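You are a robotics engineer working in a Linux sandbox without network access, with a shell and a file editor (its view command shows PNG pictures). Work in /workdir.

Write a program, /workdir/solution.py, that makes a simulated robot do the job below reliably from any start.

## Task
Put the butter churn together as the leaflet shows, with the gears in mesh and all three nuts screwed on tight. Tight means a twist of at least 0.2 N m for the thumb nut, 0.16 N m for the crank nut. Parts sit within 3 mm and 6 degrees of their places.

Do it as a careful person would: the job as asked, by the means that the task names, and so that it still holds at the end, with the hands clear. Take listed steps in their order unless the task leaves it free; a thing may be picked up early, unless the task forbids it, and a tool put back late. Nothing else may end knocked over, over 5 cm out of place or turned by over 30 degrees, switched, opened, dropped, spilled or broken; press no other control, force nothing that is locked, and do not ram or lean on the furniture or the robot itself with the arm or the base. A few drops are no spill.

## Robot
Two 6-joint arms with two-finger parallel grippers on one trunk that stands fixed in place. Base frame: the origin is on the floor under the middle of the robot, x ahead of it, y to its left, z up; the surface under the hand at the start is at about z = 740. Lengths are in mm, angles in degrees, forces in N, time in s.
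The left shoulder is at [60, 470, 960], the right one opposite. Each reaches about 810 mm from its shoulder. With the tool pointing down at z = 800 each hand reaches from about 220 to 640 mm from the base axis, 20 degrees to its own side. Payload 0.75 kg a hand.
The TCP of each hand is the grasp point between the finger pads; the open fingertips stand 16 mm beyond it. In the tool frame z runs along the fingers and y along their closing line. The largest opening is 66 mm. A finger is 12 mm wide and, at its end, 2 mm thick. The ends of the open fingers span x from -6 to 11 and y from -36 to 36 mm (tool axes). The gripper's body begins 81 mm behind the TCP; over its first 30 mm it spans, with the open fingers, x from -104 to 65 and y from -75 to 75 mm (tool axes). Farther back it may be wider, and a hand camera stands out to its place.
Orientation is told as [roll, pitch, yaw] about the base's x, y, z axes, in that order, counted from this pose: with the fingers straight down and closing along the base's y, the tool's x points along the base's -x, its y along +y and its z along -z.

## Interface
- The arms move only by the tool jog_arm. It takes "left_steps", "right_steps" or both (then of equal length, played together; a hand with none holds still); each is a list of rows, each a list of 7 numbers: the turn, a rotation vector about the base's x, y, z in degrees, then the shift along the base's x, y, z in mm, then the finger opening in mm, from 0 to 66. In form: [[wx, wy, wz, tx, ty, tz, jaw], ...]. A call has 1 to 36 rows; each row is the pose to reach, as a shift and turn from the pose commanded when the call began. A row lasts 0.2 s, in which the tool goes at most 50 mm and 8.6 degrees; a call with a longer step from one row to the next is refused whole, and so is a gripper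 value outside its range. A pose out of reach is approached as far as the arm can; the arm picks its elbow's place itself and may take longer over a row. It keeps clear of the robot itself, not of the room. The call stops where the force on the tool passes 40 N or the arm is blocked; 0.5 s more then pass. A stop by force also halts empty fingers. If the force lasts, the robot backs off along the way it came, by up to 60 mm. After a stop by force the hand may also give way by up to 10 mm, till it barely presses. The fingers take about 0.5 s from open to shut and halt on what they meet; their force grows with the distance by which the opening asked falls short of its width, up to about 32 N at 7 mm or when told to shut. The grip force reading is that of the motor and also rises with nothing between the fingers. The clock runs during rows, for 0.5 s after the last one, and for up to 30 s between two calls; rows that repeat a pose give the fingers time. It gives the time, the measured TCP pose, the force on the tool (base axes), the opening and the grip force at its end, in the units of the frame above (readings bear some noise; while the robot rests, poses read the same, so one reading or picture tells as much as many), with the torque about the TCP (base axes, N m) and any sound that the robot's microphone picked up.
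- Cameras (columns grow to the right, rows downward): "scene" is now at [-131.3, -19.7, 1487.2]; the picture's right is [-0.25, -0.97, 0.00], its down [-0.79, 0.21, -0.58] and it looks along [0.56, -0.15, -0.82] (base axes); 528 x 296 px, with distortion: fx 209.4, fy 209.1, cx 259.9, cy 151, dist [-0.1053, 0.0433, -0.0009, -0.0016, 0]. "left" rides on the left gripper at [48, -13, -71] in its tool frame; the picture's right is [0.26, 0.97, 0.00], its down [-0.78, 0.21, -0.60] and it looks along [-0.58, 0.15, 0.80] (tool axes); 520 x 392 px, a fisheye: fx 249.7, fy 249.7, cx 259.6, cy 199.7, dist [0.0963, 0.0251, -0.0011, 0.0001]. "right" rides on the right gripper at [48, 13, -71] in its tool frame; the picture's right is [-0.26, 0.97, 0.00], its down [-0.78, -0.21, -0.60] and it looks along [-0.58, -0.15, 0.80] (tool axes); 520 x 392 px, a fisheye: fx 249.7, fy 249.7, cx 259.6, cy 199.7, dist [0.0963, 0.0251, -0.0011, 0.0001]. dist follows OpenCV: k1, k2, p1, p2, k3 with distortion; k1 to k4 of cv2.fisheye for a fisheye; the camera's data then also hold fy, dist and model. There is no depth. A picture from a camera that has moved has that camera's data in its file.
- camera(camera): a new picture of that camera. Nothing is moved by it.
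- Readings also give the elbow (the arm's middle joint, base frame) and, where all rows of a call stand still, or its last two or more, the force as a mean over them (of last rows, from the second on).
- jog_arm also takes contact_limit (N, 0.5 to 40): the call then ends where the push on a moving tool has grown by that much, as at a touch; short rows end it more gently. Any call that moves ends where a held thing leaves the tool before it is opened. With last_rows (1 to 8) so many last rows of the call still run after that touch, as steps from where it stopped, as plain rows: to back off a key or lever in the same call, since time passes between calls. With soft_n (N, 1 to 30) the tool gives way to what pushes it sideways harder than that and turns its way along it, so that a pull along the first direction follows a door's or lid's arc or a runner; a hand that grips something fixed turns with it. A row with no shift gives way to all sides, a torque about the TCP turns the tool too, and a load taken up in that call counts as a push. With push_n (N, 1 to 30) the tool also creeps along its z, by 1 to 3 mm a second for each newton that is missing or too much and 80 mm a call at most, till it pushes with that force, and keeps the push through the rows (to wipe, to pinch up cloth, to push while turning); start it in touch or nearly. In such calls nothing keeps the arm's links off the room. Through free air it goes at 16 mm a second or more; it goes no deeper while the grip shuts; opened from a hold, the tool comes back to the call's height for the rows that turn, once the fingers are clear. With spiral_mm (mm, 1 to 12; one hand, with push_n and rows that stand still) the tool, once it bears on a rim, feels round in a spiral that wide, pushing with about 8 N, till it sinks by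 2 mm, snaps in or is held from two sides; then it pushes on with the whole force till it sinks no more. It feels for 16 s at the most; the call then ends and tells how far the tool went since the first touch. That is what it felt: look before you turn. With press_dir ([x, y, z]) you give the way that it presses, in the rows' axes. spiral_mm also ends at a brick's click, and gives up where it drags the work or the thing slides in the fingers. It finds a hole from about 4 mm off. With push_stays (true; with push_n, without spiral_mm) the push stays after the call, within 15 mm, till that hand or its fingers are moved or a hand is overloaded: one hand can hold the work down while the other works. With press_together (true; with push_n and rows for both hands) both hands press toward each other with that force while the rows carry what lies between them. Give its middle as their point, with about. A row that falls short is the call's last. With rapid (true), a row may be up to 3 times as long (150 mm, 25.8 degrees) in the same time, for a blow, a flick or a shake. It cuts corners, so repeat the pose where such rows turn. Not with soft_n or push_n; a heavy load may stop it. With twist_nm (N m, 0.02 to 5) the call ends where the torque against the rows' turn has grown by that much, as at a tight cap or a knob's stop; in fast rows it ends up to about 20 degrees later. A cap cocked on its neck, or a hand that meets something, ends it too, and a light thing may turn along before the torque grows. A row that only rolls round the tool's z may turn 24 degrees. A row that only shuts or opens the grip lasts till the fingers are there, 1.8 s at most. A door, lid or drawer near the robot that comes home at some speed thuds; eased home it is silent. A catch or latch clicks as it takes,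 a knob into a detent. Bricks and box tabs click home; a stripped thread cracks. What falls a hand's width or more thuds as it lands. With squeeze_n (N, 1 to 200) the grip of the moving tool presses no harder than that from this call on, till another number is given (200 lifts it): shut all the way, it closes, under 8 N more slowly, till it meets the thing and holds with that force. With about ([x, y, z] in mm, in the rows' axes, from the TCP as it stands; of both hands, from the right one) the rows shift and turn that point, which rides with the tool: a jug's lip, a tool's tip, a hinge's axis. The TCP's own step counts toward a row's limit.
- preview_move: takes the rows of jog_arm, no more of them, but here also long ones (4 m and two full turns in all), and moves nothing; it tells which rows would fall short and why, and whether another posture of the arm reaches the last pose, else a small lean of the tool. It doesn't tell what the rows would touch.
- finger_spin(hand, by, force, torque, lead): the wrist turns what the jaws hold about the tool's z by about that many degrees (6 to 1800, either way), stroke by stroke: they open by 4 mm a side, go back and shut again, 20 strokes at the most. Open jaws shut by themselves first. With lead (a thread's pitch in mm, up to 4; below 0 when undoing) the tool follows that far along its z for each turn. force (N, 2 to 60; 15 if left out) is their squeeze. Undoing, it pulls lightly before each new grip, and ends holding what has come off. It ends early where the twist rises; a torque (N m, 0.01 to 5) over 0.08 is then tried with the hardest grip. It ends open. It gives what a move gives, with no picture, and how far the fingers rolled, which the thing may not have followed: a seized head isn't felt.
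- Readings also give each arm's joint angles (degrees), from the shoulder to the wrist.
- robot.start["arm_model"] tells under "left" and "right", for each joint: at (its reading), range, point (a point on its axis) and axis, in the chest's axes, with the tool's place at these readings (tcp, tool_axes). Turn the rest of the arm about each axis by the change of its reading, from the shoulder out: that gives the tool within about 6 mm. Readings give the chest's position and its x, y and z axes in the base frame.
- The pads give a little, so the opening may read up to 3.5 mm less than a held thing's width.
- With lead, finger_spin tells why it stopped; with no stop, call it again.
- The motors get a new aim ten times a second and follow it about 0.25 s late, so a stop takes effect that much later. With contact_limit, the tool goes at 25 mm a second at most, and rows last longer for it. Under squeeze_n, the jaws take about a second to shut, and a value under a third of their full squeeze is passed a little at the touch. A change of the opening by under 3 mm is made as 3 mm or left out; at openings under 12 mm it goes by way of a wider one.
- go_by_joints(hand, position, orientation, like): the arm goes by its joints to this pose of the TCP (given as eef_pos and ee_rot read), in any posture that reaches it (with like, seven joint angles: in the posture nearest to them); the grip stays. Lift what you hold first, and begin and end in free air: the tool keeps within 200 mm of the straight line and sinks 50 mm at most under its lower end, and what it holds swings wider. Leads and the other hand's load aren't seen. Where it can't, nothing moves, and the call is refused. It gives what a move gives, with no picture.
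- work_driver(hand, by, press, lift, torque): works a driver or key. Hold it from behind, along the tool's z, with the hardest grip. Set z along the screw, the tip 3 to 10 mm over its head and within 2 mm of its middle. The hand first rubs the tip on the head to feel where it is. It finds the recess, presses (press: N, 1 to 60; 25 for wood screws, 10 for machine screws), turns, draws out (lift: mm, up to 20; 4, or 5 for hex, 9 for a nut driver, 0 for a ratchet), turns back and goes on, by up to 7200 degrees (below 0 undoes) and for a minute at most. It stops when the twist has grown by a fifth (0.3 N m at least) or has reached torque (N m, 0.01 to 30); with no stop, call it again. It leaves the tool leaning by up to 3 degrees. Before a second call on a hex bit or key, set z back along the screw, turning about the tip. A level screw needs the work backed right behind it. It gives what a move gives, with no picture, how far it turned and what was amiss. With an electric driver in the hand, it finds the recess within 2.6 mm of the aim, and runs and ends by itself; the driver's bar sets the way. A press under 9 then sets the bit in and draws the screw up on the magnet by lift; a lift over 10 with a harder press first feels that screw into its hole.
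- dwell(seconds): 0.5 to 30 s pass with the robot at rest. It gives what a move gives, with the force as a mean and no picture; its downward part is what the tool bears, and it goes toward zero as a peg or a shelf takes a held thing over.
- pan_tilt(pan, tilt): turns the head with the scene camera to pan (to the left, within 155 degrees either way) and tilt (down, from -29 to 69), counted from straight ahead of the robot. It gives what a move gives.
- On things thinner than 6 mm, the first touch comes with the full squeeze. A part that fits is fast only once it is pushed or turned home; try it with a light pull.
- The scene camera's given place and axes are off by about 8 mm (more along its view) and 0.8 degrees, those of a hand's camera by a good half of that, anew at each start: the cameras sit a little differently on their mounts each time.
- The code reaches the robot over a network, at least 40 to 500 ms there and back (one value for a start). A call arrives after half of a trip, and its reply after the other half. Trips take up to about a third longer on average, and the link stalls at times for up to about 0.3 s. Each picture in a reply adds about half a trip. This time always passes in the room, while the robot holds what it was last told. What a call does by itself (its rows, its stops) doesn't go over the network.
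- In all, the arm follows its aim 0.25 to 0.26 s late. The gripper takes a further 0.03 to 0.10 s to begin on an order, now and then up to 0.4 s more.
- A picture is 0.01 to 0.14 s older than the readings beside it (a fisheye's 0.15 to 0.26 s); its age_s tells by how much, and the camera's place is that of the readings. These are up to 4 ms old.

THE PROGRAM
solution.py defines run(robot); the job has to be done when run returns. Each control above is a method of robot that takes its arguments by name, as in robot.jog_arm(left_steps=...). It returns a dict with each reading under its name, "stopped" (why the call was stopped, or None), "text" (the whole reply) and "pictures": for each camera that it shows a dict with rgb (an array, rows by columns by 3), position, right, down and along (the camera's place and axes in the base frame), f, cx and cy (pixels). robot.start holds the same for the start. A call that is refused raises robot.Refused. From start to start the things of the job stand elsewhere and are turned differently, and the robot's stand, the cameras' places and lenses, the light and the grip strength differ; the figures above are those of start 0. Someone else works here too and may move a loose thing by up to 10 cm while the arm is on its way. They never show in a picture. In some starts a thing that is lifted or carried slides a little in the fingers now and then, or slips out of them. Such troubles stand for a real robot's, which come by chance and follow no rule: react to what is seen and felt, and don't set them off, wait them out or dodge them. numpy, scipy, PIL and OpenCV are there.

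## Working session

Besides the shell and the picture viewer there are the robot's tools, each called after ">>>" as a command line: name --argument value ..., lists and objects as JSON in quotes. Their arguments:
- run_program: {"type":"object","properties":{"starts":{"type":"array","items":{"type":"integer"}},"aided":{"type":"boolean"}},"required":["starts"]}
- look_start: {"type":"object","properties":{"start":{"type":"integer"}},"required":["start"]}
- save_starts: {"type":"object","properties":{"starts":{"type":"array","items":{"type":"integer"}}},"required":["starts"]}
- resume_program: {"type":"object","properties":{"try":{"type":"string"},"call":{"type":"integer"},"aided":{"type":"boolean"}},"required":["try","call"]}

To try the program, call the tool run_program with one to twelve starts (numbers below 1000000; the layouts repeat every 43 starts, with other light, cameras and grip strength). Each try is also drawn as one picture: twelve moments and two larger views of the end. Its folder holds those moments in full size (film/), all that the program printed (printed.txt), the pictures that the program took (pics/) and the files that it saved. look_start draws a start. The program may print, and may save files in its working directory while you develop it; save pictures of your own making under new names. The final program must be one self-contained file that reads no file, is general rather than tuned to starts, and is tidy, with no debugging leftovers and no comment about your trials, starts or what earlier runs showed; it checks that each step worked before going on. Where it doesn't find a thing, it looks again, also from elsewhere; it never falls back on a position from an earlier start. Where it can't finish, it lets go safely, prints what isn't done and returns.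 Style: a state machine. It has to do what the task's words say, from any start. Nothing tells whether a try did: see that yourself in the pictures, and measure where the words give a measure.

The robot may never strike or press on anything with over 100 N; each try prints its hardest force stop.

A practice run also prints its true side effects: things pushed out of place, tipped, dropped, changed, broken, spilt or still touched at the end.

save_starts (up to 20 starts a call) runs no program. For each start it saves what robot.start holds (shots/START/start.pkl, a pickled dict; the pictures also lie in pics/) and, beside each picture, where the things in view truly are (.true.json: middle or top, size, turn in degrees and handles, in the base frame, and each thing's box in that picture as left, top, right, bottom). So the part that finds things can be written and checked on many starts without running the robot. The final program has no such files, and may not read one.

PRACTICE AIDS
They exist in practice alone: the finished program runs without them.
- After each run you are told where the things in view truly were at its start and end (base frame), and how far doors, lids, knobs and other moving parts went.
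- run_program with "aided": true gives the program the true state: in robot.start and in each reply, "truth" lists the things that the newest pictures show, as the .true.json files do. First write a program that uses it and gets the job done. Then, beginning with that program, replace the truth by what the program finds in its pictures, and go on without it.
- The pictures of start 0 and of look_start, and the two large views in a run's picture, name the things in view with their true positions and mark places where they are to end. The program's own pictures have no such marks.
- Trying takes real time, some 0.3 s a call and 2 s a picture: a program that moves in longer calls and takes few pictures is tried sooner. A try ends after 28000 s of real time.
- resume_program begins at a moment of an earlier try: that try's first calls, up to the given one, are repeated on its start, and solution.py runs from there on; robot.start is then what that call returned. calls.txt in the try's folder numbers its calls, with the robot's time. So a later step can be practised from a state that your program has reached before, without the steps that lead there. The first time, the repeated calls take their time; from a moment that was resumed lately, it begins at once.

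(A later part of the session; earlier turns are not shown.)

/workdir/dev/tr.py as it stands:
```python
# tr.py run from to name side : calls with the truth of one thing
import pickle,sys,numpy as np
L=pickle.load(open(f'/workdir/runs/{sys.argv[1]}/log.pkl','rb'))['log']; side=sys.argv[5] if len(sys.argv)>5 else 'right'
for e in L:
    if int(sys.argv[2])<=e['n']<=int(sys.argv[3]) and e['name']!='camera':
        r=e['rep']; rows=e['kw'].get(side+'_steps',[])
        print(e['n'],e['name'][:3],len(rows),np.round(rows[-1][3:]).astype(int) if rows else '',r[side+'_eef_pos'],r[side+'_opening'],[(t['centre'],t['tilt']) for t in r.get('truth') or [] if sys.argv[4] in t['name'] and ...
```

>>> run_program --starts '[13,14,15,16,17,18,19,43,44,46,49,53]' --aided true

```text
start 13: the program ran to its end; ended at 880 s after 483 calls; force stops 0; side effects: churn nut0 is still touched; picture: runs/031_start13/film.png
truly, at the start (base frame, mm): churn frame middle [523.0, 40.0, 814.0], turned -90.0 degrees; churn jar middle [591.0, 201.0, 796.0], turned -90.0 degrees; churn paddle middle [564.0, 460.0, 817.0], turned -1.0 degrees; churn lid middle [589.0, 334.0, 759.0], turned -90.0 degrees; churn bridge middle [578.0, -180.0, 768.0], turned -90.0 degrees; small gear middle [538.0, -112.0, 754.0], turned -90.0 degrees; large gear middle [456.0, -128.0, 760.0], turned -90.0 degrees; crank middle [330.0, -237.0, 757.0], turned 152.0 degrees; thumb nut middle [621.0, -319.0, 753.0], turned -67.0 degrees; thumb nut middle [519.0, -316.0, 753.0], turned -67.0 degrees; crank nut middle [474.0, -202.0, 755.0], turned 18.0 degrees; tablet dish middle [490.0, 895.0, 910.0], turned 180.0 degrees; coffee jug middle [627.0, 700.0, 975.0], turned 0.0 degrees; enamel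 tray middle [518.0, -210.0, 747.0], turned -90.0 degrees; right buffet top drawer middle [575.0, 900.0, 776.0], slid to 0.0 (shut 0.0, open 290.0); radio volume knob middle [749.0, 688.0, 956.0], turned to 0.0 degrees (shut 0.0, open 270.0)
truly, at the end (base frame, mm): churn frame middle [289.0, -45.0, 814.0], turned -96.0 degrees; churn jar middle [290.0, -47.0, 802.0], turned -134.0 degrees; churn paddle middle [290.0, -47.0, 829.0], turned -56.0 degrees; churn lid middle [290.0, -47.0, 859.0], turned -134.0 degrees; churn bridge middle [279.0, -44.0, 895.0], turned -96.0 degrees; small gear middle [536.0, -114.0, 754.0], turned -92.0 degrees; large gear middle [454.0, -128.0, 760.0], turned -91.0 degrees; crank middle [330.0, -237.0, 757.0], turned 152.0 degrees; thumb nut middle [315.0, 17.0, 920.0], turned 177.0 degrees; thumb nut middle [304.0, -111.0, 888.0], turned 106.0 degrees; crank nut middle [466.0, -200.0, 755.0], turned 15.0 degrees; enamel tray middle [513.0, -211.0, 747.0], turned -92.0 degrees; enamel tray middle [589.0, 320.0, 750.0], turned -90.0 degrees; coffee jug middle [627.0, 700.0, 975.0], turned 0.0 degrees; butter churn leaflet middle [748.0, 40.0, 873.0], turned -90.0 degrees
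truly, parts that move: right buffet top drawer slides from 0 (shut) to 290 (open) mm: 0 at the start, 0 to 0 on the way, 0 at the end; radio volume knob turns from 0 (shut) to 270 (open) degrees: 0 at the start, 0 to 0 on the way, 0 at the end; radio tuning knob turns from 0 (shut) to 270 (open) degrees: 0 at the start, 0 to 0 on the way, 0 at the end
put_on: the lid slipped out of the left hand
pick: the fingers closed to 32 mm, not on the second thumb nut
pick: the fingers closed to 31 mm, not on the second thumb nut
put_on: the thread of the second thumb nut did not take calls 483 real 1521

start 14: the program ran to its end; ended at 1369 s after 729 calls; force stops 0; side effects: none; picture: runs/031_start14/film.png
truly, at the start (base frame, mm): churn frame middle [523.0, 40.0, 814.0], turned -90.0 degrees; churn jar middle [591.0, 201.0, 796.0], turned -90.0 degrees; churn paddle middle [589.0, 448.0, 817.0], turned -90.0 degrees; churn lid middle [589.0, 334.0, 759.0], turned -90.0 degrees; churn bridge middle [578.0, -180.0, 768.0], turned -90.0 degrees; small gear middle [538.0, -112.0, 754.0], turned -90.0 degrees; large gear middle [456.0, -128.0, 760.0], turned -90.0 degrees; crank middle [274.0, -255.0, 757.0], turned 110.0 degrees; thumb nut middle [615.0, -303.0, 753.0], turned -123.0 degrees; thumb nut middle [556.0, -292.0, 753.0], turned 61.0 degrees; crank nut middle [488.0, -258.0, 755.0], turned -140.0 degrees; coffee jug middle [627.0, 700.0, 975.0], turned 0.0 degrees; tablet dish middle [490.0, 895.0, 910.0], turned 180.0 degrees; enamel tray middle [518.0, -210.0, 747.0], turned -90.0 degrees; right buffet top drawer middle [575.0, 900.0, 776.0], slid to 0.0 (shut 0.0, open 290.0); radio volume knob middle [749.0, 688.0, 956.0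], turned to 0.0 degrees (shut 0.0, open 270.0)
truly, at the end (base frame, mm): churn frame middle [290.0, -39.0, 814.0], turned -99.0 degrees; churn jar middle [291.0, -38.0, 802.0], turned -137.0 degrees; churn paddle middle [291.0, -38.0, 829.0], turned -146.0 degrees; churn lid middle [291.0, -38.0, 859.0], turned -138.0 degrees; churn bridge middle [281.0, -36.0, 895.0], turned -100.0 degrees; small gear middle [291.0, -38.0, 890.0], turned -148.0 degrees; large gear middle [249.0, -32.0, 895.0], turned -65.0 degrees; crank middle [247.0, -29.0, 919.0], turned 117.0 degrees; thumb nut middle [322.0, 21.0, 888.0], turned -147.0 degrees; thumb nut middle [302.0, -105.0, 888.0], turned -62.0 degrees; crank nut middle [248.0, -31.0, 919.0], turned -146.0 degrees; enamel tray middle [518.0, -210.0, 747.0], turned -90.0 degrees; enamel tray middle [588.0, 320.0, 750.0], turned -90.0 degrees; coffee jug middle [627.0, 700.0, 975.0], turned 0.0 degrees
truly, parts that move: right buffet top drawer slides from 0 (shut) to 290 (open) mm: 0 at the start, 0 to 0 on the way, 0 at the end; radio volume knob turns from 0 (shut) to 270 (open) degrees: 0 at the start, 0 to 0 on the way, 0 at the end; radio tuning knob turns from 0 (shut) to 270 (open) degrees: 0 at the start, 0 to 0 on the way, 0 at the end
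put_on: the large gear stays 3 mm above its seat
The churn is put together. calls 729 real 1884

start 15: the program ran to its end; ended at 1303 s after 718 calls; force stops 0; side effects: none; picture: runs/031_start15/film.png
truly, at the start (base frame, mm): churn frame middle [523.0, -60.0, 814.0], turned -90.0 degrees; churn jar middle [562.0, 147.0, 796.0], turned -92.0 degrees; churn paddle middle [568.0, 394.0, 817.0], turned -92.0 degrees; churn lid middle [564.0, 280.0, 759.0], turned -92.0 degrees; churn bridge middle [578.0, -280.0, 768.0], turned -90.0 degrees; small gear middle [455.0, -292.0, 754.0], turned 158.0 degrees; large gear middle [456.0, -228.0, 760.0], turned -90.0 degrees; crank middle [294.0, -324.0, 757.0], turned 64.0 degrees; thumb nut middle [647.0, -459.0, 747.0], turned 2.0 degrees; thumb nut middle [456.0, -350.0, 753.0], turned -171.0 degrees; crank nut middle [494.0, -395.0, 755.0], turned -74.0 degrees; enamel tray middle [518.0, -310.0, 747.0], turned -90.0 degrees; enamel tray middle [564.0, 266.0, 750.0], turned -92.0 degrees
truly, at the end (base frame, mm): churn frame middle [301.0, -58.0, 814.0], turned -91.0 degrees; churn jar middle [301.0, -57.0, 802.0], turned -131.0 degrees; churn paddle middle [301.0, -58.0, 829.0], turned -142.0 degrees; churn lid middle [301.0, -57.0, 859.0], turned -133.0 degrees; churn bridge middle [291.0, -57.0, 895.0], turned -91.0 degrees; small gear middle [301.0, -57.0, 890.0], turned 128.0 degrees; large gear middle [259.0, -57.0, 895.0], turned -70.0 degrees; crank middle [258.0, -53.0, 919.0], turned 110.0 degrees; thumb nut middle [324.0, 6.0, 888.0], turned 29.0 degrees; thumb nut middle [322.0, -122.0, 888.0], turned 20.0 degrees; crank nut middle [258.0, -56.0, 919.0], turned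 -67.0 degrees; enamel tray middle [518.0, -310.0, 747.0], turned -90.0 degrees; coffee jug middle [627.0, 600.0, 975.0], turned 0.0 degrees; enamel tray middle [563.0, 266.0, 750.0], turned -92.0 degrees; radio tuning knob middle [749.0, 541.0, 956.0], turned to 0.0 degrees (shut 0.0, open 270.0)
truly, parts that move: radio tuning knob turns from 0 (shut) to 270 (open) degrees: 0 at the start, 0 to 0 on the way, 0 at the end; radio volume knob turns from 0 (shut) to 270 (open) degrees: 0 at the start, 0 to 0 on the way, 0 at the end
The churn is put together. calls 718 real 1807

start 16: the program ran to its end; ended at 1094 s after 554 calls; force stops 0; side effects: churn pinion is still touched; picture: runs/031_start16/film.png
truly, at the start (base frame, mm): churn frame middle [522.0, -18.0, 814.0], turned -91.0 degrees; churn jar middle [591.0, 151.0, 796.0], turned -90.0 degrees; churn paddle middle [566.0, 420.0, 817.0], turned 134.0 degrees; churn lid middle [589.0, 284.0, 759.0], turned -90.0 degrees; churn bridge middle [578.0, -230.0, 768.0], turned -90.0 degrees; small gear middle [538.0, -162.0, 754.0], turned -90.0 degrees; large gear middle [456.0, -178.0, 760.0], turned -90.0 degrees; crank middle [433.0, -308.0, 763.0], turned -90.0 degrees; thumb nut middle [593.0, -358.0, 753.0], turned -90.0 degrees; thumb nut middle [528.0, -358.0, 753.0], turned -90.0 degrees; crank nut middle [498.0, -280.0, 755.0], turned -90.0 degrees; enamel tray middle [518.0, -260.0, 747.0], turned -90.0 degrees; enamel tray middle [589.0, 270.0, 750.0], turned -90.0 degrees; butter churn leaflet middle [748.0, -10.0, 873.0], turned -90.0 degrees
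truly, at the end (base frame, mm): churn frame middle [288.0, -45.0, 814.0], turned -101.0 degrees; churn jar middle [290.0, -45.0, 802.0], turned -117.0 degrees; churn paddle middle [289.0, -45.0, 829.0], turned 78.0 degrees; churn lid middle [290.0, -45.0, 859.0], turned -131.0 degrees; churn bridge middle [278.0, -43.0, 895.0], turned -100.0 degrees; small gear middle [541.0, -164.0, 755.0], turned -89.0 degrees; large gear middle [456.0, -176.0, 760.0], turned -90.0 degrees; crank middle [432.0, -307.0, 763.0], turned -90.0 degrees; thumb nut middle [298.0, -112.0, 888.0], turned 165.0 degrees; thumb nut middle [322.0, 14.0, 889.0], turned -94.0 degrees; crank nut middle [497.0, -278.0, 755.0], turned -90.0 degrees; enamel tray middle [517.0, -258.0, 747.0], turned -90.0 degrees; butter churn leaflet middle [748.0, -10.0, 873.0], turned -90.0 degrees; coffee jug middle [627.0, 650.0, 975.0], turned 0.0 degrees; enamel tray middle [589.0, 270.0, 750.0], turned -90.0 degrees
truly, parts that move: radio tuning knob turns from 0 (shut) to 270 (open) degrees: 0 at the start, 0 to 0 on the way, 0 at the end; radio volume knob turns from 0 (shut) to 270 (open) degrees: 0 at the start, 0 to 0 on the way, 0 at the end
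put_on: the thread of the second thumb nut did not take
pick: the fingers closed to 26 mm, not on the small gear
pick: the fingers closed to 26 mm, not on the small gear
pick: the fingers closed to 26 mm, not on the small gear
pick: the fingers closed to 26 mm, not on the small gear calls 554 real 1625

start 17: the program ran to its end; ended at 1321 s after 672 calls; force stops 0; side effects: none; picture: runs/031_start17/film.png
truly, at the start (base frame, mm): churn frame middle [521.0, 39.0, 814.0], turned -91.0 degrees; churn jar middle [572.0, 247.0, 796.0], turned -91.0 degrees; churn paddle middle [531.0, 488.0, 817.0], turned 175.0 degrees; churn lid middle [571.0, 380.0, 759.0], turned -91.0 degrees; churn bridge middle [578.0, -180.0, 768.0], turned -90.0 degrees; small gear middle [538.0, -112.0, 754.0], turned -90.0 degrees; large gear middle [456.0, -128.0, 760.0], turned -90.0 degrees; crank middle [286.0, -226.0, 757.0], turned 91.0 degrees; thumb nut middle [619.0, -303.0, 753.0], turned -33.0 degrees; thumb nut middle [483.0, -323.0, 753.0], turned 125.0 degrees; crank nut middle [498.0, -230.0, 755.0], turned -90.0 degrees; coffee jug middle [627.0, 700.0, 975.0], turned 0.0 degrees; tablet dish middle [490.0, 895.0, 910.0], turned 180.0 degrees; enamel tray middle [518.0, -210.0, 747.0], turned -90.0 degrees; radio volume knob middle [749.0, 688.0, 956.0], turned to 0.0 degrees (shut 0.0, open 270.0); right buffet top drawer middle [575.0, 900.0, 776.0], slid to 0.0 (shut 0.0, open 290.0)
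truly, at the end (base frame, mm): churn frame middle [291.0, -43.0, 814.0], turned -100.0 degrees; churn jar middle [292.0, -44.0, 802.0], turned -146.0 degrees; churn paddle middle [292.0, -43.0, 829.0], turned 104.0 degrees; churn lid middle [292.0, -43.0, 859.0], turned -147.0 degrees; churn bridge middle [282.0, -42.0, 895.0], turned -100.0 degrees; large gear middle [250.0, -36.0, 895.0], turned -96.0 degrees; crank middle [248.0, -35.0, 919.0], turned 174.0 degrees; thumb nut middle [324.0, 16.0, 888.0], turned -82.0 degrees; thumb nut middle [302.0, -110.0, 888.0], turned -64.0 degrees; crank nut middle [250.0, -36.0, 919.0], turned -59.0 degrees; enamel tray middle [571.0, 366.0, 750.0], turned -91.0 degrees; enamel tray middle [518.0, -210.0, 747.0], turned -90.0 degrees; coffee jug middle [627.0, 700.0, 975.0], turned 0.0 degrees
truly, parts that move: radio volume knob turns from 0 (shut) to 270 (open) degrees: 0 at the start, 0 to 0 on the way, 0 at the end; right buffet top drawer slides from 0 (shut) to 290 (open) mm: 0 at the start, 0 to 0 on the way, 0 at the end; radio tuning knob turns from 0 (shut) to 270 (open) degrees: 0 at the start, 0 to 0 on the way, 0 at the end
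The churn is put together. calls 672 real 1756

start 18: the program ran to its end; ended at 1157 s after 654 calls; force stops 1, the hardest at 40 N; side effects: none; picture: runs/031_start18/film.png
truly, at the start (base frame, mm): churn frame middle [523.0, 40.0, 814.0], turned -90.0 degrees; churn jar middle [591.0, 201.0, 796.0], turned -90.0 degrees; churn paddle middle [624.0, 483.0, 817.0], turned 176.0 degrees; churn lid middle [589.0, 334.0, 759.0], turned -90.0 degrees; churn bridge middle [578.0, -180.0, 768.0], turned -90.0 degrees; small gear middle [538.0, -112.0, 754.0], turned -90.0 degrees; large gear middle [456.0, -128.0, 760.0], turned -90.0 degrees; crank middle [298.0, -234.0, 757.0], turned -108.0 degrees; thumb nut middle [593.0, -308.0, 753.0], turned -90.0 degrees; thumb nut middle [480.0, -226.0, 753.0], turned -88.0 degrees; crank nut middle [482.0, -287.0, 755.0], turned -112.0 degrees; tablet dish middle [490.0, 895.0, 910.0], turned 180.0 degrees; coffee jug middle [627.0, 700.0, 975.0], turned 0.0 degrees; enamel tray middle [518.0, -210.0, 747.0], turned -90.0 degrees; right buffet top drawer middle [575.0, 900.0, 776.0], slid to 0.0 (shut 0.0, open 290.0); radio volume knob middle [749.0, 688.0, 956.0], turned to 0.0 degrees (shut 0.0, open 270.0)
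truly, at the end (base frame, mm): churn frame middle [287.0, -43.0, 814.0], turned -95.0 degrees; churn jar middle [289.0, -42.0, 802.0], turned -128.0 degrees; churn paddle middle [289.0, -43.0, 829.0], turned 110.0 degrees; churn lid middle [289.0, -42.0, 859.0], turned -136.0 degrees; churn bridge middle [278.0, -42.0, 895.0], turned -95.0 degrees; small gear middle [288.0, -43.0, 890.0], turned 20.0 degrees; large gear middle [246.0, -39.0, 895.0], turned -95.0 degrees; crank middle [246.0, -36.0, 919.0], turned 85.0 degrees; thumb nut middle [315.0, 18.0, 888.0], turned -139.0 degrees; thumb nut middle [303.0, -109.0, 888.0], turned 149.0 degrees; crank nut middle [245.0, -39.0, 919.0], turned -19.0 degrees; enamel tray middle [518.0, -210.0, 747.0], turned -90.0 degrees; enamel tray middle [589.0, 320.0, 750.0], turned -90.0 degrees; coffee jug middle [627.0, 700.0, 975.0], turned 0.0 degrees
truly, parts that move: right buffet top drawer slides from 0 (shut) to 290 (open) mm: 0 at the start, 0 to 0 on the way, 0 at the end; radio volume knob turns from 0 (shut) to 270 (open) degrees: 0 at the start, 0 to 0 on the way, 0 at the end; radio tuning knob turns from 0 (shut) to 270 (open) degrees: 0 at the start, 0 to 0 on the way, 0 at the end
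screw: the fingers do not stay around the first thumb nut
The churn is put together. calls 654 real 1738

start 19: the program ran to its end; ended at 1149 s after 628 calls; force stops 0; side effects: none; picture: runs/031_start19/film.png
truly, at the start (base frame, mm): churn frame middle [523.0, 40.0, 814.0], turned -90.0 degrees; churn jar middle [591.0, 201.0, 796.0], turned -90.0 degrees; churn paddle middle [593.0, 472.0, 817.0], turned -82.0 degrees; churn lid middle [589.0, 334.0, 759.0], turned -90.0 degrees; churn bridge middle [578.0, -180.0, 768.0], turned -90.0 degrees; small gear middle [538.0, -112.0, 754.0], turned -90.0 degrees; large gear middle [456.0, -128.0, 760.0], turned -90.0 degrees; crank middle [279.0, -237.0, 757.0], turned -69.0 degrees; thumb nut middle [621.0, -313.0, 753.0], turned -174.0 degrees; thumb nut middle [528.0, -308.0, 753.0], turned -90.0 degrees; crank nut middle [497.0, -250.0, 755.0], turned -107.0 degrees; enamel tray middle [518.0, -210.0, 747.0], turned -90.0 degrees; enamel tray middle [589.0, 320.0, 750.0], turned -90.0 degrees; butter churn leaflet middle [748.0, 40.0, 873.0], turned -90.0 degrees
truly, at the end (base frame, mm): churn frame middle [297.0, -45.0, 814.0], turned -98.0 degrees; churn jar middle [298.0, -46.0, 802.0], turned -123.0 degrees; churn paddle middle [298.0, -46.0, 829.0], turned -148.0 degrees; churn lid middle [298.0, -46.0, 859.0], turned -139.0 degrees; churn bridge middle [287.0, -44.0, 895.0], turned -99.0 degrees; small gear middle [536.0, -112.0, 754.0], turned -90.0 degrees; large gear middle [453.0, -127.0, 760.0], turned -91.0 degrees; crank middle [279.0, -237.0, 757.0], turned -69.0 degrees; thumb nut middle [379.0, -29.0, 753.0], turned 79.0 degrees; thumb nut middle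 [310.0, -112.0, 888.0], turned 91.0 degrees; crank nut middle [494.0, -249.0, 755.0], turned -107.0 degrees; enamel tray middle [514.0, -209.0, 747.0], turned -91.0 degrees; enamel tray middle [589.0, 320.0, 750.0], turned -90.0 degrees; coffee jug middle [627.0, 700.0, 975.0], turned 0.0 degrees; butter churn leaflet middle [748.0, 40.0, 873.0], turned -90.0 degrees
truly, parts that move: radio tuning knob turns from 0 (shut) to 270 (open) degrees: 0 at the start, 0 to 0 on the way, 0 at the end; radio volume knob turns from 0 (shut) to 270 (open) degrees: 0 at the start, 0 to 0 on the way, 0 at the end
put_on: the bridge stays 14 mm above its seat
pick: the first thumb nut is not where it was
put_on: the thread of the first thumb nut did not take
put_on: the thread of the first thumb nut did not take
pick: the fingers closed to 31 mm, not on the second thumb nut
pick: the fingers closed to 32 mm, not on the second thumb nut
screw: the fingers closed to 0 mm, not on the second thumb nut
resume: the second thumb nut does not sit in its place calls 628 real 1718

start 43: the program ran to its end; ended at 1143 s after 638 calls; force stops 0; side effects: none; picture: runs/031_start43/film.png
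truly, at the start (base frame, mm): churn frame middle [523.0, -60.0, 814.0], turned -90.0 degrees; churn jar middle [591.0, 101.0, 796.0], turned -90.0 degrees; churn paddle middle [589.0, 348.0, 817.0], turned -90.0 degrees; churn lid middle [589.0, 234.0, 759.0], turned -90.0 degrees; churn bridge middle [578.0, -280.0, 768.0], turned -90.0 degrees; small gear middle [538.0, -212.0, 754.0], turned -90.0 degrees; large gear middle [456.0, -228.0, 760.0], turned -90.0 degrees; crank middle [263.0, -429.0, 757.0], turned 99.0 degrees; thumb nut middle [593.0, -408.0, 753.0], turned -90.0 degrees; thumb nut middle [547.0, -394.0, 753.0], turned 178.0 degrees; crank nut middle [445.0, -313.0, 755.0], turned 26.0 degrees; enamel tray middle [518.0, -310.0, 747.0], turned -90.0 degrees; enamel tray middle [589.0, 220.0, 750.0], turned -90.0 degrees; butter churn leaflet middle [748.0, -60.0, 873.0], turned -90.0 degrees
truly, at the end (base frame, mm): churn frame middle [304.0, -59.0, 814.0], turned -93.0 degrees; churn jar middle [304.0, -60.0, 802.0], turned -124.0 degrees; churn paddle middle [304.0, -60.0, 829.0], turned -141.0 degrees; churn lid middle [304.0, -61.0, 859.0], turned -139.0 degrees; churn bridge middle [294.0, -59.0, 895.0], turned -93.0 degrees; small gear middle [304.0, -60.0, 890.0], turned 39.0 degrees; large gear middle [262.0, -58.0, 895.0], turned -75.0 degrees; crank middle [260.0, -54.0, 919.0], turned 105.0 degrees; thumb nut middle [329.0, 4.0, 888.0], turned -116.0 degrees; thumb nut middle [322.0, -124.0, 888.0], turned 75.0 degrees; crank nut middle [261.0, -57.0, 919.0], turned 13.0 degrees; enamel tray middle [518.0, -310.0, 747.0], turned -90.0 degrees; coffee jug middle [627.0, 600.0, 975.0], turned 0.0 degrees; enamel tray middle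 [588.0, 220.0, 750.0], turned -90.0 degrees; radio tuning knob middle [749.0, 541.0, 956.0], turned to 0.0 degrees (shut 0.0, open 270.0)
truly, parts that move: radio tuning knob turns from 0 (shut) to 270 (open) degrees: 0 at the start, 0 to 0 on the way, 0 at the end; radio volume knob turns from 0 (shut) to 270 (open) degrees: 0 at the start, 0 to 0 on the way, 0 at the end
The churn is put together. calls 638 real 1679

start 44: the program ran to its end; ended at 1390 s after 752 calls; force stops 0; side effects: none; picture: runs/031_start44/film.png
truly, at the start (base frame, mm): churn frame middle [523.0, 40.0, 814.0], turned -90.0 degrees; churn jar middle [574.0, 249.0, 796.0], turned -93.0 degrees; churn paddle middle [542.0, 495.0, 817.0], turned -16.0 degrees; churn lid middle [579.0, 382.0, 759.0], turned -93.0 degrees; churn bridge middle [578.0, -180.0, 768.0], turned -90.0 degrees; small gear middle [538.0, -112.0, 754.0], turned -90.0 degrees; large gear middle [456.0, -128.0, 760.0], turned -90.0 degrees; crank middle [295.0, -279.0, 757.0], turned -155.0 degrees; thumb nut middle [619.0, -298.0, 753.0], turned 31.0 degrees; thumb nut middle [569.0, -300.0, 753.0], turned -85.0 degrees; crank nut middle [501.0, -221.0, 755.0], turned -45.0 degrees; tablet dish middle [490.0, 895.0, 910.0], turned 180.0 degrees; coffee jug middle [627.0, 700.0, 975.0], turned 0.0 degrees; enamel tray middle [518.0, -210.0, 747.0], turned -90.0 degrees; right buffet top drawer middle [575.0, 900.0, 776.0], slid to 0.0 (shut 0.0, open 290.0); radio volume knob middle [749.0, 688.0, 956.0], turned to 0.0 degrees (shut 0.0, open 270.0)
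truly, at the end (base frame, mm): churn frame middle [284.0, -55.0, 814.0], turned -97.0 degrees; churn jar middle [285.0, -54.0, 802.0], turned -136.0 degrees; churn paddle middle [285.0, -55.0, 829.0], turned -90.0 degrees; churn lid middle [285.0, -54.0, 859.0], turned -150.0 degrees; churn bridge middle [275.0, -53.0, 895.0], turned -97.0 degrees; large gear middle [243.0, -49.0, 895.0], turned -88.0 degrees; crank middle [240.0, -49.0, 919.0], turned -178.0 degrees; thumb nut middle [313.0, 6.0, 888.0], turned -15.0 degrees; thumb nut middle [299.0, -121.0, 888.0], turned 162.0 degrees; crank nut middle [242.0, -49.0, 919.0], turned -20.0 degrees; enamel tray middle [580.0, 368.0, 750.0], turned -93.0 degrees; enamel tray middle [518.0, -210.0, 747.0], turned -90.0 degrees; coffee jug middle [627.0, 700.0, 975.0], turned 0.0 degrees
truly, parts that move: right buffet top drawer slides from 0 (shut) to 290 (open) mm: 0 at the start, 0 to 0 on the way, 0 at the end; radio volume knob turns from 0 (shut) to 270 (open) degrees: 0 at the start, 0 to 0 on the way, 0 at the end; radio tuning knob turns from 0 (shut) to 270 (open) degrees: 0 at the start, 0 to 0 on the way, 0 at the end
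The churn is put together. calls 752 real 1865

start 46: the program ran to its end; ended at 748 s after 382 calls; force stops 0; side effects: none; picture: runs/031_start46/film.png
truly, at the start (base frame, mm): churn frame middle [523.0, 90.0, 814.0], turned -90.0 degrees; churn jar middle [591.0, 251.0, 796.0], turned -90.0 degrees; churn paddle middle [543.0, 533.0, 817.0], turned -136.0 degrees; churn lid middle [589.0, 384.0, 759.0], turned -90.0 degrees; churn bridge middle [578.0, -130.0, 768.0], turned -90.0 degrees; small gear middle [538.0, -62.0, 754.0], turned -90.0 degrees; large gear middle [456.0, -78.0, 760.0], turned -90.0 degrees; crank middle [433.0, -208.0, 763.0], turned -90.0 degrees; thumb nut middle [510.0, -310.0, 747.0], turned 169.0 degrees; thumb nut middle [551.0, -240.0, 753.0], turned -176.0 degrees; crank nut middle [492.0, -252.0, 755.0], turned 68.0 degrees; enamel tray middle [518.0, -160.0, 747.0], turned -90.0 degrees; enamel tray middle [589.0, 370.0, 750.0], turned -90.0 degrees; butter churn leaflet middle [748.0, 90.0, 873.0], turned -90.0 degrees
truly, at the end (base frame, mm): churn frame middle [283.0, -45.0, 814.0], turned -98.0 degrees; churn jar middle [284.0, -46.0, 802.0], turned -122.0 degrees; churn paddle middle [284.0, -45.0, 829.0], turned 149.0 degrees; churn lid middle [284.0, -46.0, 859.0], turned -135.0 degrees; churn bridge middle [274.0, -43.0, 895.0], turned -98.0 degrees; small gear middle [538.0, -62.0, 754.0], turned -90.0 degrees; large gear middle [456.0, -78.0, 760.0], turned -90.0 degrees; crank middle [433.0, -208.0, 763.0], turned -90.0 degrees; thumb nut middle [510.0, -310.0, 747.0], turned 169.0 degrees; thumb nut middle [296.0, -111.0, 888.0], turned 59.0 degrees; crank nut middle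 [492.0, -252.0, 755.0], turned 68.0 degrees; enamel tray middle [518.0, -160.0, 747.0], turned -90.0 degrees; enamel tray middle [588.0, 370.0, 750.0], turned -90.0 degrees
truly, parts that move: radio tuning knob turns from 0 (shut) to 270 (open) degrees: 0 at the start, 0 to 0 on the way, 0 at the end; radio volume knob turns from 0 (shut) to 270 (open) degrees: 0 at the start, 0 to 0 on the way, 0 at the end
pick: the second thumb nut is not where it was
pick: the second thumb nut is not where it was
pick: the second thumb nut is not where it was
pick: the second thumb nut is not where it was calls 382 real 1440

start 49: the program ran to its end; ended at 1259 s after 647 calls; force stops 0; side effects: none; picture: runs/031_start49/film.png
truly, at the start (base frame, mm): churn frame middle [540.0, -66.0, 814.0], turned -87.0 degrees; churn jar middle [591.0, 101.0, 796.0], turned -90.0 degrees; churn paddle middle [566.0, 383.0, 817.0], turned -163.0 degrees; churn lid middle [589.0, 234.0, 759.0], turned -90.0 degrees; churn bridge middle [578.0, -280.0, 768.0], turned -90.0 degrees; small gear middle [538.0, -212.0, 754.0], turned -90.0 degrees; large gear middle [456.0, -228.0, 760.0], turned -90.0 degrees; crank middle [433.0, -358.0, 763.0], turned -90.0 degrees; thumb nut middle [615.0, -390.0, 753.0], turned -65.0 degrees; thumb nut middle [509.0, -421.0, 753.0], turned -143.0 degrees; crank nut middle [498.0, -330.0, 755.0], turned -90.0 degrees; enamel tray middle [589.0, 220.0, 750.0], turned -90.0 degrees; enamel tray middle [518.0, -310.0, 747.0], turned -90.0 degrees; butter churn leaflet middle [748.0, -60.0, 873.0], turned -90.0 degrees
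truly, at the end (base frame, mm): churn frame middle [288.0, -56.0, 814.0], turned -92.0 degrees; churn jar middle [288.0, -57.0, 802.0], turned -101.0 degrees; churn paddle middle [288.0, -57.0, 829.0], turned 143.0 degrees; churn lid middle [289.0, -56.0, 859.0], turned -134.0 degrees; churn bridge middle [278.0, -56.0, 895.0], turned -92.0 degrees; small gear middle [288.0, -56.0, 890.0], turned -126.0 degrees; large gear middle [246.0, -54.0, 895.0], turned -79.0 degrees; crank middle [243.0, -54.0, 919.0], turned -169.0 degrees; thumb nut middle [312.0, 7.0, 888.0], turned -90.0 degrees; thumb nut middle [308.0, -121.0, 888.0], turned -149.0 degrees; crank nut middle [246.0, -54.0, 919.0], turned -56.0 degrees; enamel tray middle [518.0, -310.0, 747.0], turned -90.0 degrees; coffee jug middle [627.0, 600.0, 975.0], turned 0.0 degrees; enamel tray middle [589.0, 220.0, 750.0], turned -90.0 degrees; radio tuning knob middle [749.0, 541.0, 956.0], turned to 0.0 degrees (shut 0.0, open 270.0)
truly, parts that move: radio tuning knob turns from 0 (shut) to 270 (open) degrees: 0 at the start, 0 to 0 on the way, 0 at the end; radio volume knob turns from 0 (shut) to 270 (open) degrees: 0 at the start, 0 to 0 on the way, 0 at the end
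pick: the crank is not where it was
The churn is put together. calls 647 real 1764

start 53: the program ran to its end; ended at 1128 s after 649 calls; force stops 0; side effects: none; picture: runs/031_start53/film.png
truly, at the start (base frame, mm): churn frame middle [523.0, 40.0, 814.0], turned -90.0 degrees; churn jar middle [591.0, 201.0, 796.0], turned -90.0 degrees; churn paddle middle [566.0, 449.0, 817.0], turned 0.0 degrees; churn lid middle [589.0, 334.0, 759.0], turned -90.0 degrees; churn bridge middle [578.0, -180.0, 768.0], turned -90.0 degrees; large gear middle [456.0, -128.0, 760.0], turned -90.0 degrees; crank middle [367.0, -243.0, 757.0], turned -75.0 degrees; thumb nut middle [613.0, -315.0, 753.0], turned 0.0 degrees; thumb nut middle [528.0, -308.0, 753.0], turned -90.0 degrees; crank nut middle [458.0, -234.0, 755.0], turned 66.0 degrees; tablet dish middle [490.0, 895.0, 910.0], turned 180.0 degrees; coffee jug middle [627.0, 700.0, 975.0], turned 0.0 degrees; enamel tray middle [518.0, -210.0, 747.0], turned -90.0 degrees; right buffet top drawer middle [575.0, 900.0, 776.0], slid to 0.0 (shut 0.0, open 290.0); radio volume knob middle [749.0, 688.0, 956.0], turned to 0.0 degrees (shut 0.0, open 270.0); radio tuning knob middle [749.0, 641.0, 956.0], turned to 0.0 degrees (shut 0.0, open 270.0)
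truly, at the end (base frame, mm): churn frame middle [288.0, -40.0, 814.0], turned -99.0 degrees; churn jar middle [289.0, -42.0, 802.0], turned -121.0 degrees; churn paddle middle [288.0, -42.0, 829.0], turned -60.0 degrees; churn lid middle [289.0, -41.0, 859.0], turned -132.0 degrees; churn bridge middle [278.0, -39.0, 895.0], turned -99.0 degrees; large gear middle [246.0, -34.0, 895.0], turned -92.0 degrees; crank middle [242.0, -34.0, 919.0], turned 178.0 degrees; thumb nut middle [319.0, 19.0, 888.0], turned -33.0 degrees; thumb nut middle [300.0, -107.0, 888.0], turned 119.0 degrees; crank nut middle [246.0, -34.0, 919.0], turned 87.0 degrees; enamel tray middle [518.0, -210.0, 747.0], turned -90.0 degrees; enamel tray middle [589.0, 320.0, 750.0], turned -90.0 degrees; coffee jug middle [627.0, 700.0, 975.0], turned 0.0 degrees
truly, parts that move: right buffet top drawer slides from 0 (shut) to 290 (open) mm: 0 at the start, 0 to 0 on the way, 0 at the end; radio volume knob turns from 0 (shut) to 270 (open) degrees: 0 at the start, 0 to 0 on the way, 0 at the end; radio tuning knob turns from 0 (shut) to 270 (open) degrees: 0 at the start, 0 to 0 on the way, 0 at the end
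The churn is put together. calls 649 real 1723
```

```bash
cd /workdir/dev; python3 sm.py 031 | cut -c1-520; sed -n '/find second thumb/,$p' ../runs/031_start13/out.txt | head -34 | cut -c1-150
```

```text
13 26.3 [locate4] [survey28] [locate79] jar pd:1p lid:0p <189 put_on: the lid slipped out of the left hand> lid:1pF13 br:1p n1 w.34 <374 pick: the fingers closed to 32 mm, not on the second thumb n> <398 pick: the fingers closed to 31 mm, not on the second thumb n> n2 [set_as440] n2:4p <461 put_on: the thread of the second thumb nut did not take> n2 [set_as483]
14 32.9 [locate4] [survey28] [locate76] jar:1p pd lid:1p br n1 w.36 n2:4pF15 w.33 sg:1p lg:18p <493 put_on: the large gear stays 3 mm above its seat> lg:15pF14 cr:4p cn:2p w.28 <729 The churn is put together.>
15 20.6 [locate4] [survey28] [locate94] jar pd:1p lid:5pF14 br n1:3p w.27 n2:1p w.28 sg lg cr cn w.27 <718 The churn is put together.>
16 33.0 [locate4] [survey28] [locate85] jar pd:1p lid:1p br:1p n1 w.39 n2:2p <366 put_on: the thread of the second thumb nut did not take> n2:6p w.42 <478 pick: the fingers closed to 26 mm, not on the small gear> <504 pick: the fingers closed to 26 mm, not on the small gear> <524 pick: the fingers closed to 26 mm, not on the small gear> <547 pick: the fingers closed to 26 mm, not on the small gear>
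17 33.5 [locate4] [survey28] [locate85] jar pd:1p lid:5pF12 br n1 w.32 n2 [set_as363] n2:1p w.31 sg lg cr:1p cn w.32 <672 The churn is put together.>
18 32.9 [locate4] [survey28] [locate77] jar pd lid br:2p n1:6p <278 screw: the fingers do not stay around the first thumb nut> [resume290] w.31 n2:2pF14 w.37 sg lg cr cn w.27 <654 The churn is put together.>
19 21.7 [locate4] [survey28] [locate82] jar pd lid:1p br:18p <227 put_on: the bridge stays 14 mm above its seat> br <282 pick: the first thumb nut is not where it was> n1 [set_as311] n1:3p <335 put_on: the thread of the first thumb nut did not take> n1:2p <356 put_on: the thread of the first thumb nut did not take> n1:1p w.29 <490 pick: the fingers closed to 31 mm, not on the second thumb n> <514 pick: the fingers closed to 32 mm, not on the second thumb n> n2 [set_as554] n2:5pF13 <606 screw: the fingers closed to 
43 33.1 [locate4] [survey28] [locate85] jar pd:1p lid:4pF12 br n1:3p w.33 n2 w.32 sg lg cr cn:1p w.27 <638 The churn is put together.>
44 33.4 [locate4] [survey28] [locate102] jar pd:3p lid:1pF12 br:1p n1:4p w.31 [survey359] n2 [set_as415] n2:5pF13 w.32 sg lg cr cn [set_as652] cn:1p w.26 <752 The churn is put together.>
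46 33.5 [locate4] [survey28] [locate84] jar pd:1p lid:3p br n1 w.38 <343 pick: the second thumb nut is not where it was> <354 pick: the second thumb nut is not where it was> <365 pick: the second thumb nut is not where it was> <378 pick: the second thumb nut is not where it was>
49 26.6 [locate4] [survey28] [locate96] jar pd lidF12 br:1p n1:1p w.32 n2:2p w.32 sg lg <519 pick: the crank is not where it was> cr cn w.26 <647 The churn is put together.>
53 33.2 [locate4] [survey28] [locate74] jar pd:1p lidF14 br n1 w.32 n2F15 w.31 sgF12 lg cr cn:1p w.26 <649 The churn is put together.>
== 372 find second thumb nut t=680.7 real=1387
  374 see second thumb nut 0.85/186/2.54 by [ 2.3 -0.3 -1.9 -0.   0.1  0.5] err [-1.6 -4.9 -1.9]
  374 see small gear 0.70/422/1.29 by [-0.5 -1.8 -3.5 -0.2 -0.  -0.4] err [-1.4 -5.5 -3.5] -0.8
== 374 pick second thumb nut t=685.6 real=1390
  grasp right second thumb nut at [ 619. -324.  746.] cost 5.4 lean 0 j5 -74 room 0.8 stretch 578
  376 see second thumb nut 0.83/183/2.55 by [ 0.8  2.  -2.9 -0.   0.1 -1.1] err [-0.8 -2.9 -2.9]
  378 see second thumb nut 0.79/182/2.39 by [-0.   0.7  0.3 -0.1  0.1 -0. ] err [-0.8 -2.2 -2.6]
  387 settle 8 UNSETTLED [-0.8  0.6  1.3 -0.1 -0.4 -0.3]
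  388 clasp second thumb nut 31.5 (26.5) force 26.0
pick: the fingers closed to 32 mm, not on the second thumb nut
== 388 recover second thumb nut t=710.0 real=1406
  389 slide  gap  F [ 0.  1. -3.] []
  393 slide  gap  F [ 5.  1. -3.] []
== 393 aim second thumb nut t=718.4 real=1411
  396 see frame 0.76/74/1.88 by [-0.1 -0.3 -1.   1.   0.1 -0.1] err [ 1.  -1.8  2.6] -1.6
  396 see bridge 0.81/187/2.30 by [ 0.5  2.7 -2.2  0.  -0.   0.1] err [ 1.6 -1.2  0.4] -0.5
== 396 find second thumb nut t=723.8 real=1414
  398 see second thumb nut 0.84/186/2.57 by [-2.4 -1.6 -0.5 -0.1 -0.   0.2] err [-2.3 -4.8 -3.1]
  398 see small gear 0.69/421/1.33 by [-0.5  1.1 -3.6 -0.2  0.  -0.5] err [-1.9 -4.4 -3.6] -1.3
== 398 pick second thumb nut t=728.7 real=1417
  grasp right second thumb nut at [ 618. -323.  746.] cost 6.7 lean 0 j5 -74 room -0.9 stretch 577
  400 see second thumb nut 0.84/184/2.56 by [ 0.2  1.4 -2.5 -0.   0.  -0.5] err [-2.1 -3.4 -2.5]
  402 see second thumb nut 0.78/181/2.42 by [ 0.2  1.1 -0.1 -0.2 -0.   0. ] err [-1.9 -2.3 -2.5]
  411 settle 8 UNSETTLED [ 0.3  0.1  0.3  0.2 -0.1  0.2]
  412 clasp second thumb nut 31.3 (26.5) force 26.0
pick: the fingers closed to 31 mm, not on the second thumb nut
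== 412 recover second thumb nut t=753.5 real=1431
  413 slide  gap  F [ 1. -1. -3.] []
  417 slide  gap  F [ 6.  1. -3.] []
== 417 aim second thumb nut t=761.5 real=1435
  422 see frame 0.73/89/1.75 by [ 0.1  0.3  0.8 -0.2  0.3  0.1] err [ 1.1 -1.5  3.4] -1.5
  422 see bridge 0.82/203/2.41 by [-0.7 -2.9 -1.4 -0.1  0.1 -0.2] err [ 1.6 -1.   2. ] -0.6
== 422 find second thumb nut t=769.3 real=1439
  424 see second thumb nut 0.82/186/2.53 by [-3.4 -3.1  0.4 -0.   0.   0.5] err [-2.3 -5.3 -2.1]
```

```bash
cd /workdir/dev; sed -n '/find small gear/,$p' ../runs/031_start16/out.txt | grep -v -E "slide|^==|see (frame|bridge|paddle|large)" | head -14 | cut -c1-150; python3 tr.py 031_start16 482 494 "small" | cut -c1-150; grep -h -A1 "clasp small" ../runs/0[23][81]_start*/out.txt | grep "see small" | cut -c1-100; sed -n '/find second thumb/,$p' ../runs/031_start46/out.txt | grep -v -E "slide|^==|see (frame|bridge|paddle|large)" | head -14 | cut -c1-150
```

```text
  478 see small gear 0.67/490/1.31 by [ 0.7  3.3 -0.4 -0.  -0.   1.1] err [ 2.2 -2.3 -0.4] 1.6
  478 see crank nut 0.84/223/2.18 by [ 1.1  2.5 -2.5  0.1 -0.  -0.5] err [ 3.8 -3.5 -2.5]
  grasp right small gear at [ 540. -162.  746.] cost 0.3 lean 0 j5 -17 room 6.5 stretch 573
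  480 see small gear 0.68/488/1.48 by [ 0.7  1.2 -0.8 -0.1 -0.1 -0.8] err [ 2.9 -1.2 -0.8] 0.8
  482 see small gear 0.61/465/1.54 by [-0.2  0.4  0.1 -0.1 -0.  -0.8] err [ 2.7 -0.7 -0.6] -0.0
  491 settle 8 UNSETTLED [ 1.9  0.9  1.2  0.2 -0.4 -0.1]
  492 clasp small gear 25.8 (17.9) force 32.4
pick: the fingers closed to 26 mm, not on the small gear
  504 see small gear 0.56/493/1.14 by [ 0.4 -2.4  0.3 -0.  -0.1  1.3] err [ 3.1 -2.1 -0.4] 1.3
  504 see crank nut 0.87/223/2.17 by [ 0.  -0.1 -2.2  0.1 -0.  -0. ] err [ 3.8 -3.7 -2.2]
  grasp right small gear at [ 541. -163.  746.] cost 0.3 lean 0 j5 -17 room 6.8 stretch 574
  506 see small gear 0.63/489/1.39 by [-0.2  1.4  0.1  0.  -0.  -0.9] err [ 2.9 -0.7  0.1] 0.4
  508 see small gear 0.62/463/1.53 by [ 0.6  0.2 -0.4 -0.2 -0.2  0.4] err [ 3.4 -0.5 -0.2] 0.8
  513 settle 4  [ 0.1 -0.1  0.6  0.2  0.1 -0.3]
483 jog 6 [  0  -1 -23  36] [539.7, -162.9, 769.3] 36.1 [([538.0, -160.0, 754.0], 0)]  
484 jog 2 [ 3  1 -2 36] [543.5, -160.4, 768.5] 36.1 [([538.0, -160.0, 754.0], 0)]  
485 jog 2 [ 1  0  7 36] [542.0, -161.0, 769.9] 36.1 [([538.0, -160.0, 754.0], 0)]  
486 jog 2 [-2 -1 -8 36] [542.1, -161.2, 767.0] 36.1 [([538.0, -160.0, 754.0], 0)]  
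487 jog 2 [ 2  1 12 36] [540.8, -161.9, 766.9] 36.1 [([538.0, -160.0, 754.0], 0)]  
488 jog 2 [ 1  1  1 36] [541.8, -161.0, 766.3] 36.1 [([538.0, -160.0, 754.0], 0)]  
489 jog 2 [ 1  0  2 36] [541.7, -160.9, 767.2] 36.1 [([538.0, -160.0, 754.0], 0)]  
490 jog 2 [ -2  -2 -10  36] [542.3, -160.4, 766.7] 36.1 [([538.0, -160.0, 754.0], 0)]  
491 jog 2 [ 1  0  7 36] [540.3, -161.7, 766.9] 36.1 [([538.0, -160.0, 754.0], 0)]  
492 jog 3 [0 0 0 0] [540.1, -161.4, 767.2] 25.8 [([538.0, -161.0, 755.0], 0)]  
493 jog 0  [540.2, -161.4, 767.5] 25.8 [([539.0, -161.0, 755.0], 0)]  
494 jog 2 [-1  0 -5  0] [539.7, -161.6, 768.0] 25.8 [([538.0, -161.0, 756.0], 0)]  
  454 see small gear* 0.79/297/1.77 by [ 0.3  0.1 -0.  -0.3 -0.4  0.3] err [-0.3  6.3 -1. ] 1.0
  556 see small gear* 0.68/276/1.37 by [-0.   0.2 -0.2  0.5 -0.5  0.3] err [-3.4  5.6  0. ] 1.3
  658 see small gear* 0.63/300/1.23 by [-0.2 -0.2  0.3 -0.1  0.4 -0.6] err [-3.7  5.5  0.5] 0.9
  466 see small gear* 0.82/280/1.95 by [ 1.6 -0.  -0.1 -0.2 -0.2 60.2] err [-0.8  2.5  0.8] 0.6
  459 see small gear* 0.74/292/1.71 by [-1.4 -0.6 -1.3  0.4 -0.3  0.3] err [2.8 2.1 1.8] 0.8
  473 see small gear* 0.75/304/1.96 by [ 0.7  0.1  0.8 -0.3 -1.3  0.4] err [ 1.5 -0.7  1.1] 0.3
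  538 see small gear* 0.74/303/1.80 by [ 0.5  0.4  0.9  0.4 -0.7  0.2] err [4.3 3.6 0.3] 0.7
  461 see small gear* 0.76/302/1.92 by [ 1.2  0.8 -0.1  0.1 -0.4  0. ] err [-1.  -1.3  1.6] -0.6
  461 see small gear* 0.76/271/1.84 by [-0.1 -0.1 -0.1  0.1 -0.2 -0.6] err [1.5 2.6 1.2] 0.2
  562 see small gear* 0.67/286/1.33 by [ 0.2 -0.   0.4  0.3 -0.3 -0.1] err [0.6 1.9 1. ] 0.4
  612 see small gear* 0.75/279/1.80 by [ 0.1  0.3 -0.1  0.7  0.2 -0.4] err [-0.7  5.5  1.8] 0.4
  450 see small gear* 0.78/276/1.96 by [-0.2 -0.3  0.  -0.3 -0.1 -0.1] err [ 2.2  0.3 -0.9] 0.4
  454 see small gear* 0.75/272/1.84 by [-0.1  0.2  1.2  1.3 -0.6  0.1] err [-1.6 -6.   1.1] -0.5
  518 see small gear* 0.71/292/1.82 by [-0.9 -0.3  0.5 -0.1 -0.3 60. ] err [-1.7 -1.3  0.2] 0.6
  498 see small gear* 0.76/303/1.88 by [-0.  -0.   0.8 -0.3 -0.2 59.3] err [1.4 1.5 0.7] 0.6
  489 see small gear* 0.82/288/2.03 by [ 1.   0.7  1.8  0.1 -0.4  0.1] err [ 1.2 -3.4  2.5] -0.3
  466 see small gear* 0.74/269/1.57 by [ 0.3  0.2 -0.  -0.3 -0.2 30.6] err [-1.9  5.1 -0.6] 0.7
  553 see small gear* 0.73/306/1.72 by [ 0.6  0.4  0.4  0.5 -1.   0. ] err [ 8.6 10.5  1.6] 0.6
  465 see small gear* 0.75/284/1.80 by [-0.6 -0.4  0.4 -0.4 -0.2 -0. ] err [1.9 1.6 0.7] 0.6
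  475 see small gear* 0.77/292/1.94 by [ 0.8  0.6 -0.2 -0.1 -0.5 -0.1] err [ 0.9 -0.   2. ] -0.2
  343 see second thumb nut 0.76/185/2.51 by [-0.6 -0.6 -1.2 -0.1 -0.1 -0.5] err [ 1.2 -1.5 -1.2]
  343 see crank 0.64/376/1.37 by [ 6.7 -3.  -1.3 -0.1 -0.1 -0.2] err [ 0.1 -2.2 -1.3] 0.4
  343 see crank nut 0.79/224/2.28 by [-1.2 -0.5 -0.2  0.1 -0.1 -0.1] err [ 0.4 -2.3 -0.2]
  grasp right second thumb nut at [ 511. -311.  740.] cost 1.2 lean 0 j5 -73 room 6.0 stretch 478
  345 see second thumb nut 0.74/184/2.29 by [ 0.1 -0.5  0.6  0.   0.   0.6] err [ 1.3 -2.   0.6]
  347 see second thumb nut 0.64/182/0.00 BAD by [-0.2  0.2 -0.3  0.1 -0.1  0. ] err [ 1.2 -1.7  0.3]
pick: the second thumb nut is not where it was
  354 see second thumb nut 0.78/186/2.51 by [ 0.3  0.4 -2.3 -0.1 -0.1 -0.3] err [ 1.6 -1.6 -1.7]
  354 see crank 0.61/376/1.35 by [-0.4  0.3 -2.  -0.  -0.1 -0. ] err [ 0.4 -1.8 -2. ] 0.4
  354 see crank nut 0.78/223/2.46 by [ 0.1 -0.   0.1  0.1 -0.1 -0.1] err [ 0.5 -2.3  0.1]
  grasp right second thumb nut at [ 512. -312.  740.] cost 1.2 lean 0 j5 -73 room 6.2 stretch 479
  356 see second thumb nut 0.71/184/2.24 by [-0.4 -0.4  0.3  0.1 -0.  -0.3] err [ 1.2 -2.   0.3]
  358 see second thumb nut 0.64/182/0.00 BAD by [-0.1  0.1 -0.4  0.1  0.   0. ] err [ 1.1 -2.  -0.1]
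pick: the second thumb nut is not where it was
```

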